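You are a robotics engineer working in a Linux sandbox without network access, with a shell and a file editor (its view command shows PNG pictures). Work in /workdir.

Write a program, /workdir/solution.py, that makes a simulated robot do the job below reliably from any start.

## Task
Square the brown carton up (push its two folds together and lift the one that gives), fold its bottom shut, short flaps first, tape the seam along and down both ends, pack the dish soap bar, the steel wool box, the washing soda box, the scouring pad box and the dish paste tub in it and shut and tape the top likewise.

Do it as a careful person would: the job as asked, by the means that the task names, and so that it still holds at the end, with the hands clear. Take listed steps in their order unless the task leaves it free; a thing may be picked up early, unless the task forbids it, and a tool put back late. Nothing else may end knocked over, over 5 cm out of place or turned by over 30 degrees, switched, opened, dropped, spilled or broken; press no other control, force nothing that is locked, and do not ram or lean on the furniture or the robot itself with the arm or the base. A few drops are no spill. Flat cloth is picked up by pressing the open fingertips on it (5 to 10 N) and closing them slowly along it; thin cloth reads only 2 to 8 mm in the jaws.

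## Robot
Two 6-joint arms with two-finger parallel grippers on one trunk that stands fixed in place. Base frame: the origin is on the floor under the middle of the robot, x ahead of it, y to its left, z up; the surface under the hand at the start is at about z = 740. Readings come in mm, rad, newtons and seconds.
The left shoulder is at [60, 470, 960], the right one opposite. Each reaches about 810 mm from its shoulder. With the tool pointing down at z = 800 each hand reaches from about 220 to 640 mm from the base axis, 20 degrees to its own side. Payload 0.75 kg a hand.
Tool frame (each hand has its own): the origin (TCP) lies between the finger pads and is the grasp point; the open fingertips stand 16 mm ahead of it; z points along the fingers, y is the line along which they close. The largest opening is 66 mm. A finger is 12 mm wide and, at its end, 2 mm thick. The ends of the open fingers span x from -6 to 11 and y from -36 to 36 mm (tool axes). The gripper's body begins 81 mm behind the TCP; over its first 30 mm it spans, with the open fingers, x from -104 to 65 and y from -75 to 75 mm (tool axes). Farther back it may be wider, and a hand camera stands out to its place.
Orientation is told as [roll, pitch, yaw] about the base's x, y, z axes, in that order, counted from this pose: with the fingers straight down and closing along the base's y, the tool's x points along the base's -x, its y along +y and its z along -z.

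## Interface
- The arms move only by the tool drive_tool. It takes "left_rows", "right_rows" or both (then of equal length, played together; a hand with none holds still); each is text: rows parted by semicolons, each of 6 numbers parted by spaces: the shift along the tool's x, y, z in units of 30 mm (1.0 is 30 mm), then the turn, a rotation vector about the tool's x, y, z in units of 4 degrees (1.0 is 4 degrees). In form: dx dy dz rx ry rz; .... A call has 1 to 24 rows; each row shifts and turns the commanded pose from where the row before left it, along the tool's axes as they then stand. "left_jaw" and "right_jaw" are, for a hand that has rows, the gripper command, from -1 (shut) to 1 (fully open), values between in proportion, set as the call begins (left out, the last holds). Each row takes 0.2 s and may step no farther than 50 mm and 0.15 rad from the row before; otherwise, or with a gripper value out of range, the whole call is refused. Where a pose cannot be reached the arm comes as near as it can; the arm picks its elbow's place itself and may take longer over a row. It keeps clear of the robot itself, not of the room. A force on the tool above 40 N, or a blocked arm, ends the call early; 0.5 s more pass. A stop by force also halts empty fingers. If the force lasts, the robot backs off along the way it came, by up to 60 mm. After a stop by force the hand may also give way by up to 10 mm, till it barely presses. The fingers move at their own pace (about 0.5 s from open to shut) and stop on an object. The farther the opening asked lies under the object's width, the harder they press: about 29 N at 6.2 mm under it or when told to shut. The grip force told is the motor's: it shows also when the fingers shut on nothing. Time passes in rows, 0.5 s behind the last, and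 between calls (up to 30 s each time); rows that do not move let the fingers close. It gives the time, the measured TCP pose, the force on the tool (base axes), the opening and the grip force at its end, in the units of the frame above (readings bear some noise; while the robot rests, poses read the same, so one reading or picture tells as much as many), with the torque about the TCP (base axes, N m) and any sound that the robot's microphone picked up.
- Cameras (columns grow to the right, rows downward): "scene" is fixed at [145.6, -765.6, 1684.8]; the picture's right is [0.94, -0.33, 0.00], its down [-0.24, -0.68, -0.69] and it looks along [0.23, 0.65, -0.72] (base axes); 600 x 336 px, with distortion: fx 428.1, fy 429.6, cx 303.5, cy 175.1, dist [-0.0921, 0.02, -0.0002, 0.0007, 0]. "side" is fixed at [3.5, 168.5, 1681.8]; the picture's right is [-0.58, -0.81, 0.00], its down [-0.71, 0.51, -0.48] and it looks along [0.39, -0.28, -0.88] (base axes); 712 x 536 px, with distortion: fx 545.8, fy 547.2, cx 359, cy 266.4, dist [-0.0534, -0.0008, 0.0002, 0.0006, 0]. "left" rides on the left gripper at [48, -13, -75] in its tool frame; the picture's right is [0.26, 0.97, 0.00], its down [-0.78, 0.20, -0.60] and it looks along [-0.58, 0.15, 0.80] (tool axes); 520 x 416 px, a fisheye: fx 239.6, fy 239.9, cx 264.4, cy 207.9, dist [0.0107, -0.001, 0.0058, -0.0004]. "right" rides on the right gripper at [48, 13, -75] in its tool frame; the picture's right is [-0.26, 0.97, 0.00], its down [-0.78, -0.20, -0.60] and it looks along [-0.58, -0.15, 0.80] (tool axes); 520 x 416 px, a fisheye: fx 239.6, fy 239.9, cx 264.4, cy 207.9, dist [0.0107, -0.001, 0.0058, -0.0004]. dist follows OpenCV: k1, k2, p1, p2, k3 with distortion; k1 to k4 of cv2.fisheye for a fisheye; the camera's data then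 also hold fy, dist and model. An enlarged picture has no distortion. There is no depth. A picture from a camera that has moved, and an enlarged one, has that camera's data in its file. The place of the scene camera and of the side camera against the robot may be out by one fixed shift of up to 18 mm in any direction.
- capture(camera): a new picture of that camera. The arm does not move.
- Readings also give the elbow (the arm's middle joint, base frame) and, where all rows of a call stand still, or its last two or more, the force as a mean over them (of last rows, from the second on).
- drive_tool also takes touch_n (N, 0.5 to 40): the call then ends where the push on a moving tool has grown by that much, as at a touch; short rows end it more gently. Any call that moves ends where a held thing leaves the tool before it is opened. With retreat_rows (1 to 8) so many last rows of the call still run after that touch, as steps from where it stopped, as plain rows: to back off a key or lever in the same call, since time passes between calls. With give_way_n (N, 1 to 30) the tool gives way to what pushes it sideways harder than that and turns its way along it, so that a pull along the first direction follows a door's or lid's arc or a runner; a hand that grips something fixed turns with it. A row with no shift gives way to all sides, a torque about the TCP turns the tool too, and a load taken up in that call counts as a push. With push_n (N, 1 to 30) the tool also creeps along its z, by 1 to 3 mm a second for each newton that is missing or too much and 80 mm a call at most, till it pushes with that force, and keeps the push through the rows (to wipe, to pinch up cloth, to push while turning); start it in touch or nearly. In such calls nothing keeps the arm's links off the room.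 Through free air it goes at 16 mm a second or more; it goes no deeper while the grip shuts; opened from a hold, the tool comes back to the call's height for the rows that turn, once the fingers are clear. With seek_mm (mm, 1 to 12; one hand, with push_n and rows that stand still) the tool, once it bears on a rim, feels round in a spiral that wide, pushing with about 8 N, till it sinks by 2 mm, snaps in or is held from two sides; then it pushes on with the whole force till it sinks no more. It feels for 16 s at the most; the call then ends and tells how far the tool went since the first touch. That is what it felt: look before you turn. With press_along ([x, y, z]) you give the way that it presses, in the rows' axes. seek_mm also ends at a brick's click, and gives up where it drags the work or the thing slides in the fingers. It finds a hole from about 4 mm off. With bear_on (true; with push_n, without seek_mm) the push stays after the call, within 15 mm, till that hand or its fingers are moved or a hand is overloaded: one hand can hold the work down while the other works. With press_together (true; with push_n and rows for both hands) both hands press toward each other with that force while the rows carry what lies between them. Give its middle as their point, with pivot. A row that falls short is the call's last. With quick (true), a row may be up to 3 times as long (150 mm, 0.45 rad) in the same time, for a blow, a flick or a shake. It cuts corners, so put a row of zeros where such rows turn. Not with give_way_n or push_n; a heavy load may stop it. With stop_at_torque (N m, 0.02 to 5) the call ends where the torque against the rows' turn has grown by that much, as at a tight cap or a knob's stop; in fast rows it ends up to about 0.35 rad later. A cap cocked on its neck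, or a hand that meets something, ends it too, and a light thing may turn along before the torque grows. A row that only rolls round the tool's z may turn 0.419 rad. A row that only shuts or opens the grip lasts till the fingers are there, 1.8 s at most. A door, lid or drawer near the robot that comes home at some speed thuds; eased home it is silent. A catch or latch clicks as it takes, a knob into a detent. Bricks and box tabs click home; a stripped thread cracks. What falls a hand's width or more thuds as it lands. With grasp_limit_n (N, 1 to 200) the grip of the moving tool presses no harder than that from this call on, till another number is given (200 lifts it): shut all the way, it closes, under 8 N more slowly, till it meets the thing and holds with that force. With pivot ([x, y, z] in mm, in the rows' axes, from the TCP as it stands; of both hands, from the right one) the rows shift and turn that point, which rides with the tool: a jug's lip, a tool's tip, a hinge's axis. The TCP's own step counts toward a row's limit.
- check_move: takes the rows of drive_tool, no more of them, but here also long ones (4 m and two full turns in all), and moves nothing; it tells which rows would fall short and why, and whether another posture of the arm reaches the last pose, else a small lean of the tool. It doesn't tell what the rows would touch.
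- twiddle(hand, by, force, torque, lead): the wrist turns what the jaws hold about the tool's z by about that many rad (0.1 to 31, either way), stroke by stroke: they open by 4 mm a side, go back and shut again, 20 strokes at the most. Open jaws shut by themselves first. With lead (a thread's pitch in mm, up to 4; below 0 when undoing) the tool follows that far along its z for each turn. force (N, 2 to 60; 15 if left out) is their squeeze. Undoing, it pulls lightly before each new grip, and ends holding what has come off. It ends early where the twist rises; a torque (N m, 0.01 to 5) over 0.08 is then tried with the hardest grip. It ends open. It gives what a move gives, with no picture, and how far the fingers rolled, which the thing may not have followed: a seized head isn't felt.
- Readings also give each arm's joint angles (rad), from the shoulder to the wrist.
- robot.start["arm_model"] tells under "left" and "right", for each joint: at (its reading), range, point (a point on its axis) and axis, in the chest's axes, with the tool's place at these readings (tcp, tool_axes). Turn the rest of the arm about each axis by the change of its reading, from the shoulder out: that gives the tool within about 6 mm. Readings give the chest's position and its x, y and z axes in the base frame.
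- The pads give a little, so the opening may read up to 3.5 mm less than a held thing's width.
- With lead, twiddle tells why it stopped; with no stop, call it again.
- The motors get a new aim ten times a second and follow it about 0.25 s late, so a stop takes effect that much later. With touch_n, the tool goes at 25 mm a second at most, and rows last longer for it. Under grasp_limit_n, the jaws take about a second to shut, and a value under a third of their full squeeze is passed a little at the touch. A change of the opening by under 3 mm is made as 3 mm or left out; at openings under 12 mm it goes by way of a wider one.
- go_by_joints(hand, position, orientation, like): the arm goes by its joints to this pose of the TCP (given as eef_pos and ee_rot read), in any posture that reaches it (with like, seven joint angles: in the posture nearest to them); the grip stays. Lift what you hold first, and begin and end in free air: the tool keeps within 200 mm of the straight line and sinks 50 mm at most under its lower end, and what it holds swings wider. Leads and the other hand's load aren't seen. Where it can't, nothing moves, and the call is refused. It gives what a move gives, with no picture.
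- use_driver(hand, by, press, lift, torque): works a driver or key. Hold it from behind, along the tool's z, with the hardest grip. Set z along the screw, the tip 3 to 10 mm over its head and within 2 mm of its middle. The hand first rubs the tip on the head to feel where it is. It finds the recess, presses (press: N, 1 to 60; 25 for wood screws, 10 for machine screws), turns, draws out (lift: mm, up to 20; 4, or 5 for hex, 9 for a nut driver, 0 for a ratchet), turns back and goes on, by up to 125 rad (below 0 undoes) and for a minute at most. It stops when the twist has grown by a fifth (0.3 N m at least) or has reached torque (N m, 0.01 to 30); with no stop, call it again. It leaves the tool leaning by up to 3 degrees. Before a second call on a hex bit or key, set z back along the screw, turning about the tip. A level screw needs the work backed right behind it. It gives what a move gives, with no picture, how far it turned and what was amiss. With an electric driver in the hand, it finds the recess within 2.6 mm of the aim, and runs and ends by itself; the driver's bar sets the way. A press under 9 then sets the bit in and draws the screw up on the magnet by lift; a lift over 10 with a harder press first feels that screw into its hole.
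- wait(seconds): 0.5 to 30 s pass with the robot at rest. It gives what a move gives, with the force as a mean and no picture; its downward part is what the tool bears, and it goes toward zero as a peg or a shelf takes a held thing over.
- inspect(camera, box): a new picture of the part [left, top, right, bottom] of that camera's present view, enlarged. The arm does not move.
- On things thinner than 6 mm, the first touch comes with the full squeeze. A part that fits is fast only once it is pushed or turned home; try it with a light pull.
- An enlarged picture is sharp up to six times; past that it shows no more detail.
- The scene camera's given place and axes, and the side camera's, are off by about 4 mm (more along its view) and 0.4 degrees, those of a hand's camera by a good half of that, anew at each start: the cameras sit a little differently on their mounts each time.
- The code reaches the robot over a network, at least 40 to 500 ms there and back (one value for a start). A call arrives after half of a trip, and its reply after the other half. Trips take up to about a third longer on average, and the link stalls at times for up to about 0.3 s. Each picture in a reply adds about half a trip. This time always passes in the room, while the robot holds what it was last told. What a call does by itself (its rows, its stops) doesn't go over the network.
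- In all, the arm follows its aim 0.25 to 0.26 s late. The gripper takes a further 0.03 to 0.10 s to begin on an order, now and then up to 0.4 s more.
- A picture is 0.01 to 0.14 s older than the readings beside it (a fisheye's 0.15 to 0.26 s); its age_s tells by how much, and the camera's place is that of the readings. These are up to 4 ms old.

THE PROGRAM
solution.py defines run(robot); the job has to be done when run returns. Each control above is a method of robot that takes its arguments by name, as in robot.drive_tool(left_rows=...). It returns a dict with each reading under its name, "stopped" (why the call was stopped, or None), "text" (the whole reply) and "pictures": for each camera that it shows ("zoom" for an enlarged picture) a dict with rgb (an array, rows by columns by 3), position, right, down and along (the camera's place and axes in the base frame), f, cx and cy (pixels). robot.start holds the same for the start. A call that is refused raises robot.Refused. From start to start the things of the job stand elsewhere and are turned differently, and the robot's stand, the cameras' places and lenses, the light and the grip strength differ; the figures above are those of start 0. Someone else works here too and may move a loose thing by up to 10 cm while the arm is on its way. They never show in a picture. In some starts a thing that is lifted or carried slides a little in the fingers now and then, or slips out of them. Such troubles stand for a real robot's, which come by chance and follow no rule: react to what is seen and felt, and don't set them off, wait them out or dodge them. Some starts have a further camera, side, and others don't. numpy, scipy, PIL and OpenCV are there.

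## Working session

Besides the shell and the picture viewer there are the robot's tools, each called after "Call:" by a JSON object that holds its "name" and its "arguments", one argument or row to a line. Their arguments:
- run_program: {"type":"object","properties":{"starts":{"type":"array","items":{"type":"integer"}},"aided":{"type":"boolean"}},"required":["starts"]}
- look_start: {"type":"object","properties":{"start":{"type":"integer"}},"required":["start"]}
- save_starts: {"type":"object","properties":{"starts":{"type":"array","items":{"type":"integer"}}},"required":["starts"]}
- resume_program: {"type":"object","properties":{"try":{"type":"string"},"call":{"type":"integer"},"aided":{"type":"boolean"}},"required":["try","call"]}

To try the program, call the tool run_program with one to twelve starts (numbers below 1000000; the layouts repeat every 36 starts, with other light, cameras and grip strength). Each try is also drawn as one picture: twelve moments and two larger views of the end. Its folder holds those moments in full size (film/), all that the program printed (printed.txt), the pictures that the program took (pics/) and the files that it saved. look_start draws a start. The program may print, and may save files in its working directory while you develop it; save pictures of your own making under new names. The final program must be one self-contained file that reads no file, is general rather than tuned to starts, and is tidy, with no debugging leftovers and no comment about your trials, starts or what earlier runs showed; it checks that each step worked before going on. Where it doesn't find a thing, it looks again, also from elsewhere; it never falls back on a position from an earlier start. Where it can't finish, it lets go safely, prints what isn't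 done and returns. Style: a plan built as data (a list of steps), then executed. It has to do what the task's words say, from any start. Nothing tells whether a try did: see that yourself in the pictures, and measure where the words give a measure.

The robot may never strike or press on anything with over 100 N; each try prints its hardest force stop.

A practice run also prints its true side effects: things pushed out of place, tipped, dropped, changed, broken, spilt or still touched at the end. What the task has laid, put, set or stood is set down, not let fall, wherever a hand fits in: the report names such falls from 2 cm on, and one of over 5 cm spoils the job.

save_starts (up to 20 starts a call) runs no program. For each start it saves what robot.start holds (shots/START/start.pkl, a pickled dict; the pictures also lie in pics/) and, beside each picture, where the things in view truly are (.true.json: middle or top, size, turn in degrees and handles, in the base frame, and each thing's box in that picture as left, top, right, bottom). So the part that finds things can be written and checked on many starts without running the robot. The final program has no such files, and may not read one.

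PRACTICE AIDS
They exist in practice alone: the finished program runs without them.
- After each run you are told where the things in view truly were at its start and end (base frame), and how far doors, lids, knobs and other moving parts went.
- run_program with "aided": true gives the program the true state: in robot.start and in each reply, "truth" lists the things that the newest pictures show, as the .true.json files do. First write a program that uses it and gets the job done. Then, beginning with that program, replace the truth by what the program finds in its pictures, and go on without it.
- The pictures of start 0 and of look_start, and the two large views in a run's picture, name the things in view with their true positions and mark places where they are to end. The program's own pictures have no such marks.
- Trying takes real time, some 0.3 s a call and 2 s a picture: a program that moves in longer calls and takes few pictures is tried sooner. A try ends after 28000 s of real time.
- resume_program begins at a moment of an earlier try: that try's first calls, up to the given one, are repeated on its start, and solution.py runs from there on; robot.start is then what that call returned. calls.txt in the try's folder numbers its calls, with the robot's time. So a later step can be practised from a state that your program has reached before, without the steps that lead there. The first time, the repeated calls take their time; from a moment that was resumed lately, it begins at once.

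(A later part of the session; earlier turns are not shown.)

```bash
cd /workdir && ls && ls src && wc -l src/*.py *.py
```

```text
__pycache__
ba.py
ba17.pkl
ba2.py
ba20.pkl
build.py
camerr.py
dev.py
devtail.py
fr.py
fr2.py
kp.py
lay.py
lib.py
mont.py
pics
ra.py
reach.py
runs
shots
solution.py
src
st.py
start0
tb.py
truth_eyes.py
v
x.py
a_geometry.py
b_arms.py
c_rig.py
m_job.py
  106 src/a_geometry.py
   78 src/b_arms.py
  160 src/c_rig.py
  184 src/m_job.py
   80 ba.py
   18 ba2.py
   12 build.py
   24 camerr.py
   44 dev.py
   82 devtail.py
   27 fr.py
   28 fr2.py
   15 kp.py
   27 lay.py
  216 lib.py
   15 mont.py
   15 ra.py
   26 reach.py
  612 solution.py
    7 st.py
   15 tb.py
   17 truth_eyes.py
   11 x.py
 1819 total
```

```bash
cd /workdir && cat src/a_geometry.py src/b_arms.py src/c_rig.py
```

```text
"""Square up a flat carton, tape its bottom, pack five things in it and tape its top."""
import cv2
import numpy as np

# ---------------------------------------------------------------- geometry

X, Y, Z = np.eye(3)
TABLE = 740.0
HANDS = ("left", "right")


class Trouble(Exception):
    """A step cannot go on."""


def vec(*values):
    return np.array(values, float)


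def unit(v):
    return np.asarray(v, float) / np.linalg.norm(v)


def capped(v, length):
    return v * min(1, length / (np.linalg.norm(v) + 1e-9))


def sin(degrees):
    return np.sin(np.radians(degrees))


def cos(degrees):
    return np.cos(np.radians(degrees))


def wrap(degrees, period=360):
    return (degrees + period / 2) % period - period / 2


def heading(degrees):
    return vec(cos(degrees), sin(degrees), 0)


def bearing(v):
    return np.degrees(np.arctan2(v[1], v[0]))


def at_height(p, z):
    return vec(p[0], p[1], z)


def rot_exp(v):
    return cv2.Rodrigues(np.asarray(v, float))[0]


def rot_log(R):
    v = vec(R[2, 1] - R[1, 2], R[0, 2] - R[2, 0], R[1, 0] - R[0, 1]) / 2
    s, c = np.linalg.norm(v), (np.trace(R) - 1) / 2
    if s < 1e-6:
        return v if c > 0 else cv2.Rodrigues(R)[0].ravel()
    return v * np.arctan2(s, c) / s


def turn(axis, degrees):
    return rot_exp(unit(axis) * np.radians(degrees))


def about_y(a):
    c, s = np.cos(a), np.sin(a)
    return np.array([[c, 0, s], [0, 1, 0], [-s, 0, c]])


def about_z(a):
    c, s = np.cos(a), np.sin(a)
    return np.array([[c, -s, 0], [s, c, 0], [0, 0, 1]])


def tool_frame(fingers, closing):
    """The hand's axes, given the way its fingers point and the line along which they close."""
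    z = unit(fingers)
    y = unit(closing - z * (closing @ z))
    return np.c_[np.cross(y, z), y, z]


def pointing(azimuth, dip):
    """An upright hand whose fingers point toward the azimuth, dipped below the level."""
    return tool_frame(heading(azimuth) * cos(dip) - Z * sin(dip), heading(azimuth + 90))




class Spot:
    """A place on the table with a heading; s runs along the heading and t to its left."""

    def __init__(self, centre, yaw):
        self.centre, self.yaw = at_height(centre, 0), yaw
        self.along, self.across = heading(yaw), heading(yaw + 90)

    def at(self, s, t, z):
        return self.centre + s * self.along + t * self.across + z * Z

    def toward(self, other, share):
        return Spot(self.centre + share * (other.centre - self.centre), self.yaw + share * wrap(other.yaw - self.yaw))

    def near(self, other, mm, degrees):
        return np.linalg.norm(self.centre - other.centre) < mm and abs(wrap(self.yaw - other.yaw)) < degrees
# ---------------------------------------------------------------- arms

TIP = vec(3, 0, 16)                                    # fingertips in the tool frame
JOINT_STIFFNESS = vec(150, 200, 350, 55, 150, 20)      # N m / rad
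JOINT_LAG = vec(2.5, 8, 7, 1, 4, 2) / 1000             # rad lost to friction
SHOULDER_LIFT = vec(0, 1, 0, 0, 0, 0)                  # the joint that carries the arm's weight
NO_PUSH = np.zeros(6)
HAND_DOWN = np.diag([-1.0, 1, -1])
WRIST_BENT = vec(0, 0, 0, 0, 1, 0)                     # picks the usual one of the two wrist postures


class Arm:
    """Kinematics of one arm, and what it was last told."""

    def __init__(self, name, start):
        model = start["arm_model"][name]
        used = [0, 1, 3, 4, 5, 6]
        points = np.array(model["point"])[used]
        self.name = name
        self.shoulder = points[1] + start["chest position"]
        self.limits = np.array(model["range"])[used]
        self.upper = np.linalg.norm(points[2] - points[1])
        self.fore = np.linalg.norm(points[4] - points[2])
        self.hand = np.linalg.norm(np.array(model["tcp"]) - points[4])
        self.crank = np.arcsin(59.6 / self.upper)      # the upper arm is cranked forward
        self.signs = vec(-1, 1, 1, -1, 1, -1) if name == "left" else np.ones(6)   # the left arm counts mirrored
        self.offset = np.zeros(6)                      # true joint angles less their readings
        self.trim = np.zeros(6)
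        self.way = np.zeros(6)                         # the way each joint last moved
        self.push = NO_PUSH
        self.told = self.aim = self.aim_q = None

    def chain(self, q):
        base = about_z(q[0])
        upper = base @ about_y(q[1] + self.crank)
        fore = base @ about_y(q[1] + q[2])
        rolled = fore @ about_z(q[3])
        R = rolled @ about_y(q[4]) @ about_z(q[5])
        elbow = self.shoulder + self.upper * upper[:, 2]
        wrist = elbow + self.fore * fore[:, 2]
        points = [self.shoulder, self.shoulder, elbow, wrist, wrist, wrist]
        axes = [Z, base[:, 1], base[:, 1], fore[:, 2], rolled[:, 1], R[:, 2]]
        return wrist + self.hand * R[:, 2], R, np.array(points), np.array(axes)

    def forward(self, q):
        return self.chain(q)[:2]

    def stretch(self, p, R):
        return np.linalg.norm(p - self.hand * R[:, 2] - self.shoulder)

    def solutions(self, p, R):
        """Both wrist postures that give the pose, whether or not the joints allow them."""
        w = p - self.hand * R[:, 2] - self.shoulder
        span = min(np.linalg.norm(w), self.upper + self.fore - 1e-6)
        bend = np.arccos((span ** 2 - self.upper ** 2 - self.fore ** 2) / (2 * self.upper * self.fore))
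        lead = np.arctan2(self.fore * np.sin(bend), self.upper + self.fore * np.cos(bend))
        q0 = np.arctan2(w[1], w[0])
        q1 = np.arctan2(np.hypot(w[0], w[1]), w[2]) - lead - self.crank
        q2 = bend + self.crank
        M = (about_z(q0) @ about_y(q1 + q2)).T @ R
        pitch = np.arccos(np.clip(M[2, 2], -1, 1))
        return [vec(q0, q1, q2, np.arctan2(s * M[1, 2], s * M[0, 2]), s * pitch,
                    np.arctan2(s * M[2, 1], -s * M[2, 0])) for s in (1, -1)]

    def inverse(self, p, R, near):
        return min(self.solutions(p, R), key=lambda q: abs(q[3] - near[3]) + 3 * abs(q[4] - near[4]))

    def room(self, q):
        """How far (rad) the posture is from the nearest joint limit."""
        return min((q - self.limits[:, 0]).min(), (self.limits[:, 1] - q).min())

    def command(self, q, way, push):
        """The pose to ask for so that the soft joints come to rest at q while the tool exerts push."""
        p, _, points, axes = self.chain(q)
        torque = np.cross(axes, p - points) @ push[:3] / 1000 + axes @ push[3:]
        load = SHOULDER_LIFT * 1.3e-3 * np.hypot(*(points[4] - self.shoulder)[:2]) / 62
        sag = 1.385 * load - SHOULDER_LIFT * 4.9e-3
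        return self.forward(q - self.offset + (JOINT_LAG + load) * way - sag + self.trim + torque / JOINT_STIFFNESS)


def way(place, R, force=(0, 0, 0), point=TIP, moment=(0, 0, 0)):
    """A waypoint that brings a point of the tool to the place, where it exerts the force."""
    lever = R @ point
    return place - lever, R, np.r_[force, moment + np.cross(lever, force) / 1000]


def shifted(waypoint, shift):
    return waypoint[0] + shift, waypoint[1], waypoint[2]


class Rig:
    """Both arms, driven through waypoints in true coordinates."""

    def __init__(self, robot):
        self.robot, self.now = robot, robot.start
        self.arms = {hand: Arm(hand, robot.start) for hand in HANDS}
        self.sounds = ""
        for hand in HANDS:
            self.take_over(hand)

    def call(self, name, **arguments):
        reply = getattr(self.robot, name)(**arguments)
        if "left_eef_pos" in reply:
            self.now = reply
        self.sounds += " ".join(line for line in reply["text"].split("\n") if "heard" in line)
        return reply

    def reading(self, hand):
        roll, pitch, yaw = self.now[hand + "_ee_rot"]
        R = about_z(yaw) @ about_y(pitch) @ rot_exp(X * roll) @ HAND_DOWN
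        return vec(*self.now[hand + "_eef_pos"]), R

    def motor_angles(self, hand):
        arm = self.arms[hand]
        return arm.inverse(*self.reading(hand), arm.signs * np.delete(self.now[hand + "_joint angles"], 2))

    def angles(self, hand):
        return self.motor_angles(hand) + self.arms[hand].offset

    def pose(self, hand):
        return self.arms[hand].forward(self.angles(hand))

    def tip(self, hand, point=TIP):
        p, R = self.pose(hand)
        return p + R @ point

    def force(self, hand):
        return vec(*self.now[hand + "_force"])

    def opening(self, hand):
        return self.now[hand + "_grip_width"]

    def aim(self, hand):
        return (*self.arms[hand].aim, self.arms[hand].push)

    def take_over(self, hand):
        """Go on from the measured pose, which is what the robot is holding."""
        arm = self.arms[hand]
        arm.told, arm.aim_q, arm.aim = self.reading(hand), self.angles(hand), self.pose(hand)
        arm.way, arm.push = np.zeros(6), NO_PUSH

    def leg(self, hand, start, q, goal):
        """The way between two waypoints, as a function of the share done: straight, or by the joints in a wide turn."""
        arm = self.arms[hand]
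        spin = rot_log(start[1].T @ goal[1])
        change = arm.inverse(goal[0], goal[1], WRIST_BENT) - q

        def at(share):
            p, R = start[0] + (goal[0] - start[0]) * share, start[1] @ rot_exp(spin * share)
            if np.linalg.norm(spin) > 0.7 and 0 < share < 1:
                swung, R = arm.forward(q + change * share)
                p = at_height(swung, max(swung[2], p[2]))
            return p, R, start[2] + (goal[2] - start[2]) * share
        return at

    def move(self, left=(), right=(), step=30, spin=7, hold=0, jaws=None, **options):
        """Run the hands through their waypoints together. Tells whether they went all the way."""
        routes = {hand: route for hand, route in zip(HANDS, (left, right)) if len(route)}
        rows = {hand: [(self.aim(hand), self.arms[hand].aim_q, self.arms[hand].way)] for hand in routes}
        for index in range(max(map(len, routes.values()))):
            count, legs = 1, {}
            for hand, route in routes.items():
                goal, (start, q, _) = route[min(index, len(route) - 1)], rows[hand][-1]
                legs[hand] = self.leg(hand, start, q, goal)
                marks = [legs[hand](share) for share in np.linspace(0, 1, 7)]
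                for a, b in zip(marks, marks[1:]):
                    needs = (np.linalg.norm(b[0] - a[0]) / step, np.degrees(np.linalg.norm(rot_log(a[1].T @ b[1]))) / spin,
                             np.linalg.norm(b[2][:3] - a[2][:3]) / 4)
                    count = max(count, int(np.ceil(6 * max(needs) - 1e-6)))
            for hand in routes:
                for k in range(1, count + 1):
                    waypoint, (_, before, trend) = legs[hand](k / count), rows[hand][-1]
                    q = self.arms[hand].inverse(waypoint[0], waypoint[1], before)
                    rows[hand].append((waypoint, q, np.clip(trend + (q - before) / 0.005, -1, 1)))
        return self.play({hand: found[1:] + found[-1:] * hold for hand, found in rows.items()}, jaws or {}, options)

    def play(self, rows, jaws, options):
        total = len(next(iter(rows.values())))
        for part in np.array_split(np.arange(total), -(-total // 24)):
            arguments = dict(options)
            for hand in rows:
                arm, words = self.arms[hand], []
                for index in part:
                    (place, attitude, arm.push), arm.aim_q, arm.way = rows[hand][index]
                    arm.aim = place, attitude
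                    (p, R), (goal_p, goal_R) = arm.told, arm.command(arm.aim_q, arm.way, arm.push)
                    shift, spin = capped(R.T @ (goal_p - p), 49), capped(rot_log(R.T @ goal_R), 0.148)
                    words.append(" ".join(f"{x:.5f}" for x in np.r_[shift / 30, np.degrees(spin) / 4]))
                    arm.told = p + R @ shift, R @ rot_exp(spin)
                arguments[hand + "_rows"] = ";".join(words)
                if hand in jaws:
                    arguments[hand + "_jaw"] = float(np.clip(jaws[hand] / 33 - 1, -1, 1))
            reply = self.call("drive_tool", **arguments)
            if reply["stopped"] or "out of reach" in reply["text"]:
                self.regain(rows, reply)
                return False
        return True

    def regain(self, hands, reply):
        """After a call that ended early, make the robot hold a pose that is known."""
        if "now the measured one" in reply["text"]:
            for hand in HANDS:
                self.take_over(hand)
            return
        for hand in hands:
            self.take_over(hand)
            try:
                self.call("go_by_joints", hand=hand, position=list(self.now[hand + "_eef_pos"]),
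                          orientation=list(self.now[hand + "_ee_rot"]), like=list(self.now[hand + "_joint angles"]))
            except self.robot.Refused:
                pass

    def go(self, hand, *route, jaw=None, **options):
        return self.move(**{hand: route}, jaws=None if jaw is None else {hand: jaw}, **options)

    def shift(self, hand, by, **options):
        return self.go(hand, shifted(self.aim(hand), by), **options)

    def grip(self, hand, width, **options):
        return self.go(hand, self.aim(hand), jaw=width, hold=2, **options)

    def settle(self, *hands, within=1.5):
        """Work off what friction and sag have left of the way, in free air."""
        for _ in range(3):
            rows = {}
            for hand in hands:
                arm = self.arms[hand]
                if np.linalg.norm(self.pose(hand)[0] - arm.aim[0]) > within:
                    error = arm.aim_q - self.angles(hand)
                    large = abs(error) > 0.0015
                    arm.trim = np.clip(arm.trim + error * large * np.where(error * arm.way > 0, 1, 0.5), -0.04, 0.04)
                    rows[hand] = [(self.aim(hand), arm.aim_q, np.where(large, np.sign(error), arm.way))] * 2
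            if not rows:
                return
            self.play(rows, {}, {})

    def wait(self, seconds):
        self.call("wait", seconds=seconds)
```

```bash
cd /workdir && cat src/m_job.py build.py devtail.py truth_eyes.py
```

```text
# ---------------------------------------------------------------- the job

HALF_LENGTH, HALF_WIDTH, HALF_HEIGHT = 103.5, 73.5, 120.5   # of the squared carton, outside, with its flaps out
PLUS_EDGE, MINUS_EDGE = vec(9, 0, 16), vec(-3, 0, 16)  # the two corners of a fingertip
SIDES = {"left": 1, "right": -1}
PARKED = {hand: way(vec(300, 340 * side, 1010), pointing(-30 * side, 70)) for hand, side in SIDES.items()}


class Job:
    def __init__(self, robot):
        self.rig = Rig(robot)
        self.eyes = Eyes(self.rig)
        self.box = self.station = None

    def both(self, stages, **options):
        """Run both hands through stages, each a function from a hand's side (1 left, -1 right) to its waypoint."""
        return self.rig.move(**{hand: [stage(side) for stage in stages] for hand, side in SIDES.items()}, **options)

    def park(self, *hands):
        self.rig.move(**{hand: [PARKED[hand]] for hand in hands or HANDS})

    def survey(self):
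        self.park()
        self.eyes.survey()
        self.box = self.eyes.flat_carton()
        self.station = vec(385, np.clip(self.eyes.goods_edge() + 175, 10, 110), 0)

    def line_up(self):
        """Slide the flat carton, under two fingertips, to where both hands can get at its folds."""
        goal = Spot(vec(408, self.eyes.table_left - 202), 90)
        for _ in range(4):
            if self.box.near(goal, 8, 3):
                return
            start = self.box

            def press(share, z, newtons=0):
                spot = start.toward(goal, share)
                slide = 3 * unit(goal.centre - start.centre) * (0 < share) * (0 < newtons)
                return lambda side: way(spot.at(side * 95, 0, z), pointing(-50 * side, 62), slide - newtons * Z)

            self.both([press(0, 900), press(0, 775)], jaws={"left": 0, "right": 0})
            self.both([press(0, 752), press(0, 748, 8)], step=10, hold=1)
            self.both([press(share, 748, 8) for share in np.linspace(0.1, 1, 6)], step=10, hold=2)
            self.both([press(1, 760), press(1, 900)], step=20)
            self.park()
            self.box = self.eyes.flat_carton(goal)
        raise Trouble("the flat carton could not be lined up")

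    def square_up(self):
        """Push the folds together, lift the one that gives, and bend the creases past square so that they stay."""
        rig, flat = self.rig, self.box

        def leaning(degrees):
            return tool_frame(flat.along * sin(degrees) - Z * cos(degrees), flat.across)

        def left(s, lift=0, lean=22):
            return way(flat.at(s, 0, TABLE + 12 * sin(lean) - 3 + lift), leaning(-lean), point=PLUS_EDGE)

        def right(s, lift=0):
            return way(flat.at(s, 0, TABLE + 12 * sin(26) - 3 + lift), leaning(26), point=MINUS_EDGE)

        def raised(angle, down):
            """Both hands with the short walls at that angle, while the carton slides to the right."""
            s = 167 - 60 * min(1, (angle - 15) / 70)
            foot = flat.at(s, 0, TABLE + 3.5)
            corner = flat.at(s - 200 - 142 * cos(angle), 0, TABLE + 3.5 + 142 * sin(angle))
            bite = np.interp(angle, [15, 45, 90], [12, 8, 5])
            return (left(s - bite, 0, np.interp(angle, [35, 75], [22, 42])),
                    way(corner + bite * unit(foot - corner) - down * Z, leaning(np.interp(angle, [35, 90], [26, 35])),
                        point=MINUS_EDGE))

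        def on_top(angle, down):
            return way(flat.at(-47 - 140 * cos(angle), 0, TABLE + 7 + 140 * sin(angle) - down), leaning(-28),
                       point=MINUS_EDGE)

        rig.move([left(180, 160), left(180, 60)], [right(-178, 160), right(-178, 60)], jaws={"left": 50, "right": 50})
        rig.move([left(180)], [right(-178)], step=10, hold=1)
        rig.move([left(160)], [right(-163)], step=5, hold=1)
        rig.move([left(156), left(153)], [right(-159, 20), right(-154, 32)], step=5, hold=1)
        self.note("opened")
        stages = [raised(angle, np.interp(angle, [70, 88], [0, 18])) for angle in (20, 28, 36, 44, 52, 60, 68, 76, 82, 88)]
        rig.move(*zip(*stages), step=8)
        rig.go("right", raised(90, 30)[1], step=8)
        self.note("up")
        foot = rig.aim("left")
        rig.go("left", shifted(foot, 40 * flat.along + 15 * Z), shifted(foot, 150 * flat.along + 100 * Z), step=15)
        rig.go("left", way(flat.at(240, 0, 960), leaning(-28)), on_top(96, -60), on_top(96, -10))
        rig.go("left", on_top(96, 22), step=8)
        corner = raised(94, 0)[1]
        rig.go("right", shifted(corner, -12 * Z), shifted(corner, 25 * Z - 15 * flat.along), step=8)
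        rig.go("right", shifted(corner, 110 * Z - 160 * flat.along))
        self.note("handed over")
        rig.go("left", *[on_top(*stage) for stage in ((100, 22), (110, 20), (116, 18), (124, 14), (132, 11), (138, 10))], step=6)
        self.note("over")
        rig.wait(12)
        rig.go("left", *[on_top(*stage) for stage in ((130, 4), (120, 2), (110, 0), (100, -4), (94, -10), (100, -30))], step=8)
        rig.go("left", on_top(120, -110))
        self.park()
        self.box = self.eyes.tube(Spot(flat.at(5, 0, 0), flat.yaw))

    def stand_bottom_up(self):
        """Pinch the upper bottom flap of the lying tube, and swing it up till the tube stands at the station."""
        rig, start, goal = self.rig, self.box, Spot(self.station, 90)
        aside = np.clip(60 - start.centre[1], -40, 20)

        def pinching(share, lift=0, back=0):
            spot, rolled = start.toward(goal, share), 90 * share
            swung = turn(spot.along, rolled)
            middle = spot.at(0, 0, TABLE + HALF_WIDTH * cos(rolled) + HALF_HEIGHT * sin(rolled) + lift)
            dip = 20 * (1 - share)
            R = swung @ tool_frame(heading(spot.yaw - 118) * cos(dip) - Z * sin(dip), Z)
            return way(middle + swung @ (aside * spot.along + 96 * spot.across + 71.75 * Z) - back * R[:, 2], R)

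        rig.go("left", shifted(pinching(0, 0, 50), 110 * Z), pinching(0, 0, 45), jaw=36)
        rig.settle("left")
        rig.go("left", pinching(0), step=10)
        rig.settle("left")
        rig.grip("left", 0)
        self.note("pinched")
        rig.go("left", pinching(0, 18), *[pinching(share, 18) for share in np.linspace(0.1, 1, 10)], step=14, spin=5)
        self.note("swung")
        rig.go("left", pinching(1, 4), pinching(1, -4), step=6, hold=1)
        self.note("down")
        rig.grip("left", 36)
        rig.go("left", pinching(1, 50, 15), step=15)
        self.park("left")
        self.box = self.eyes.standing(goal)

    def fold_short_flaps(self, hinge):
        rig, box = self.rig, self.box

        def pushing(angle, bite=0, newtons=0, reach=36):
            def stage(side):
                out, lean = side * box.along, np.interp(angle, [60, 120], [25, 10])
                normal = out * cos(angle) + Z * sin(angle)
                place = box.at(side * 101.75, 0, hinge) + reach * (Z * cos(angle) - out * sin(angle)) + (3 - bite) * normal
                return way(place, tool_frame(-Z * cos(lean) - out * sin(lean), box.along), -newtons * normal)
            return stage

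        self.both([pushing(0, -30, reach=110), pushing(0, -15)], jaws={"left": 0, "right": 0})
        rig.settle(*HANDS)
        self.both([pushing(0), pushing(15, 0, 3), pushing(30, 0, 4)], step=8, hold=1)
        self.note("30")
        self.both([pushing(angle, 0, 4) for angle in (45, 60, 75, 90)], step=8, hold=1)
        self.note("90")
        self.both([pushing(angle, 0, 4) for angle in (105, 120, 135)] + [pushing(140, 4, 10)], step=8, hold=1)
        self.note("over")
        rig.wait(12)
        self.both([pushing(angle, -4) for angle in (120, 100, 80)] + [pushing(70, -90)], step=10)
        self.park()
        self.box = self.eyes.standing(box)

    def turn_by_flap(self, hinge, yaw):
        """Turn the standing carton on the spot by its near long flap."""
        rig, start, goal = self.rig, self.box, Spot(self.station, yaw)

        def pinching(share, z):
            spot = start.toward(goal, share)
            return way(spot.at(0, 71.75, hinge + z), tool_frame(0.45 * spot.along - Z, spot.across))

        rig.go("right", pinching(0, 95), jaw=36)
        rig.settle("right")
        rig.go("right", pinching(0, 40), step=15)
        rig.settle("right")
        rig.grip("right", 0)
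        rig.go("right", *[pinching(share, 40) for share in np.linspace(0.1, 1, 10)], hold=1)
        rig.settle("right")
        self.box = goal
        self.note("turned")

    def note(self, tag):
        pass


PLAN = [
    ("look the table over", Job.survey),
    ("line the flat carton up", Job.line_up),
    ("square the carton up", Job.square_up),
    ("stand it bottom up", Job.stand_bottom_up),
    ("fold the short bottom flaps", Job.fold_short_flaps, 908),
    ("turn the carton", Job.turn_by_flap, 912, 135),
]
import sys,glob,argparse
ap=argparse.ArgumentParser(); ap.add_argument('mode',nargs='?',default='dev'); ap.add_argument('-r'); ap.add_argument('-u',type=int,default=99); ap.add_argument('-f',type=int); ap.add_argument('-t',action='store_true'); ap.add_argument('-q',action='store_true'); ap.add_argument('-x'); ap.add_argument('-c',default='side')
a=ap.parse_args()
s=''.join(open(f).read() for f in sorted(glob.glob('/workdir/src/*.py')))
if a.mode=='dev':
    r=None
    if a.r: t,c=a.r.split(':'); r=glob.glob(f'/workdir/runs/{t}*/state_{c}.pkl')[0]
    s+=f'\nRESUME={r!r}; UNTIL={a.u}; FIRST={a.f}; TRUTH={a.t}; NOTES={not a.q}; EXTRA={a.x!r}; DEVCAM={a.c!r}\n'+open('/workdir/devtail.py').read()
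else:
    import re
    s=re.sub(r'\n *self\.note\(.*\)(?=\n)','',s); s=re.sub(r'\n    def note\(self.*\n        pass\n','',s)
open('/workdir/solution.py','w').write(s); compile(s,'solution.py','exec'); print(len(s.split('\n')),'lines')


# ================================================================ DEV TAIL
import pickle, json, glob, traceback
np.set_printoptions(precision=1, suppress=True, linewidth=200)
import sys; sys.path.insert(0, '/workdir')
CAL20 = {'left': np.radians([-.9, .5, -.5, 2.2, -.3, -3.4]), 'right': np.radians([.3, .1, 0, -.5, -.3, .2])}
_call = Rig.call
def call(s, name, **k):
    try:
        r = _call(s, name, **k)
    except s.robot.Refused as e:
        print('  REFUSED', name, e); raise
    s.n = getattr(s, 'n', 0) + 1
    if r.get('truth'): s.truth = r['truth']
    ex = [l for l in r['text'].split('\n') if not l.startswith(('t:', 'left_', 'right_', 'chest', 'left joints', 'right joints', 'truth', 'stops so far')) and 'of its own' not in l and l != 'taken' and l.strip()]
    if ex: print(f'  [{s.n}]', ' | '.join(ex)[:400])
    return r
Rig.call = call
_play = Rig.play
def play(s, rows, jaws, options):
    for h, rs in rows.items():
        a = s.arms[h]; Q = np.array([a.aim_q] + [r[1] for r in rs]); far = max(a.stretch(*r[0][:2]) for r in rs); room = min(a.room(q) for q in Q[1:]); m = abs(Q[1:, 4]).min(); dq = abs(np.diff(Q, axis=0)).max()
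        near = min(np.hypot(*(r[0][0] - a.hand * r[0][1][:, 2] - a.shoulder)[:2]) for r in rs)
        if near < 200 or far > 585 or room < 0.03 or m < 0.15 or dq > 0.45: print(f'  IKWARN #{getattr(s,"n",0)+1} {h} near {near:.0f} far {far:.0f} room {room:.2f} q4 {m:.2f} dq {dq:.2f}', np.round(min(Q[1:], key=a.room), 2).tolist())
    return _play(s, rows, jaws, options)
Rig.play = play
def _proj(c, P):
    import lib; return lib.project(c, P)
def zoomat(rig, cam, P, size, name=None):
    c = rig.cams[cam]; uv = _proj(c, np.array([P]))[0]; d = (np.array(P) - c['position']) @ c['along']; H, W = c['rgb'].shape[:2]
    w = min(W, max(size * c['f'] / d, W / 6)); h = w * H / W; x = np.clip(uv[0] - w / 2, 0, W - w); y = np.clip(uv[1] - h / 2, 0, H - h)
    r = rig.call('inspect', camera=cam, box=[int(v) for v in (x, y, x + w, y + h)]); cv2.imwrite(f'{rig.n:03d}_{name or cam}.png', r['pictures']['zoom']['rgb'][:, :, ::-1])
    return {t['name'].replace('brown carton ', ''): t for t in r.get('truth') or []}
def angles_of(T):
    nm = lambda n: ''.join({'left': 'L', 'right': 'R', 'front': 'F', 'back': 'K', 'top': 't', 'bottom': 'b', 'wall': 'w', 'flap': ''}[w] for w in n.split())
    return ' '.join(f"{nm(n)}={t['now']:.0f}" for n, t in sorted(T.items(), key=lambda x: x[0].split()[-2:][0] * ('flap' in x[0]) + x[0]) if 'now' in t and (abs(t['now']) > 2.5))
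def true_box(T):
    c = lambda n: np.array(T[n]['centre']) if n in T else None
    F, K, L, R = c('brown carton'), c('back wall'), c('left wall'), c('right wall')
    if L is not None and R is not None: mid = (L + R) / 2
    elif F is not None and K is not None: mid = (F + K) / 2
    else: return None
    yaw = T['brown carton']['yaw'] if 'brown carton' in T else bearing(L - R)
    return mid, (yaw - 30) % 180 + 30
def note(job, tag, size=560, at=None, cam=None):
    rig = job.rig
    if not NOTES: return
    T = zoomat(rig, cam or DEVCAM, job.box.at(0, 0, 850) if at is None else at, size, 'n_' + tag.replace(' ', '_')); b = true_box(T)
    print(f'#{rig.n} {tag}:', *[f"{h[0]}{rig.tip(h)} d{rig.pose(h)[0]-rig.arms[h].aim[0]} F{rig.force(h).round()}" for h in HANDS if np.linalg.norm(rig.arms[h].aim[0] - PARKED[h][0]) > 1], angles_of(T), *([f'box{b[0]} {b[1]:.0f} tilt{T.get("brown carton",{}).get("tilt")}'] if b else []))
    return T
Job.note = note
exec(open('/workdir/truth_eyes.py').read())
def dump(job, index):
    rig = job.rig
    pickle.dump(dict(index=index, job={k: v for k, v in job.__dict__.items() if k not in ('rig', 'eyes')}, rig={k: v for k, v in rig.__dict__.items() if k not in ('robot',)},
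                     eyes={k: v for k, v in job.eyes.__dict__.items() if k != 'rig'}), open(f'state_{rig.n}.pkl', 'wb'))
class _U(pickle.Unpickler):
    def find_class(s, m, n): return globals()[n] if n in globals() and isinstance(globals()[n], type) and not m.startswith('numpy') else super().find_class(m, n)
import types
_m = types.ModuleType('devsol'); sys.modules['devsol'] = _m
for _n, _c in list(globals().items()):
    if isinstance(_c, type) and _c.__module__ == Rig.__module__ and _c is not Rig: _c.__module__ = 'devsol'; setattr(_m, _n, _c)
def run(robot):
    first = 0
    if RESUME:
        st = _U(open(RESUME, 'rb')).load(); first = st['index']
        job = Job.__new__(Job); job.rig = Rig.__new__(Rig); job.eyes = Eyes.__new__(Eyes)
        job.__dict__.update(st['job']); job.rig.__dict__.update(st['rig']); job.eyes.__dict__.update(st['eyes']); job.rig.robot = robot; job.eyes.rig = job.rig
        if 'left_eef_pos' in robot.start: job.rig.now = robot.start
    else:
        job = Job(robot); job.rig.n = 0; job.rig.cams = dict(robot.start['pictures'])
    if FIRST is not None: first = FIRST
    if EXTRA: return exec(open(EXTRA).read(), dict(globals(), job=job, rig=job.rig))
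    for index, (label, action, *arguments) in enumerate(PLAN):
        if index < first: continue
        if index > UNTIL: break
        try:
            action(job, *arguments)
        except Trouble as e:
            print('TROUBLE in', label, ':', e); break
        dump(job, index + 1); print(f'== {index} {label} done at call {job.rig.n} t={job.rig.now["t"]:.0f}')
class TruthEyes:
    def __init__(s, rig): s.rig = rig
    def survey(s):
        for h in HANDS:
            a = s.rig.arms[h]; a.offset = CAL20[h]; a.aim_q = a.aim_q + a.offset; a.aim = a.forward(a.aim_q)
        s.table_left, s.table_near = 225, 270
    def goods_edge(s): return -215
    def parts(s, P, size=600):
        T = zoomat(s.rig, 'side', P, size)
        if true_box(T) is None or 'brown carton' not in T: T.update(zoomat(s.rig, 'scene', P, size))
        return T
    def flat_carton(s, guess=None):
        t = s.parts(vec(420, 0, 745))['brown carton']; yaw = t['yaw'] + 180; sp = Spot(vec(*t['centre']) - 70 * heading(yaw), yaw); print('   flat', sp.centre, sp.yaw); return sp
    def tube(s, guess):
        T = s.parts(guess.at(0, 0, 830)); c, yaw = true_box(T); print('   box', c, yaw, 'tilt', T['brown carton']['tilt'], angles_of(T)); return Spot(c, yaw)
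    standing = tube
if TRUTH: Eyes = TruthEyes
```

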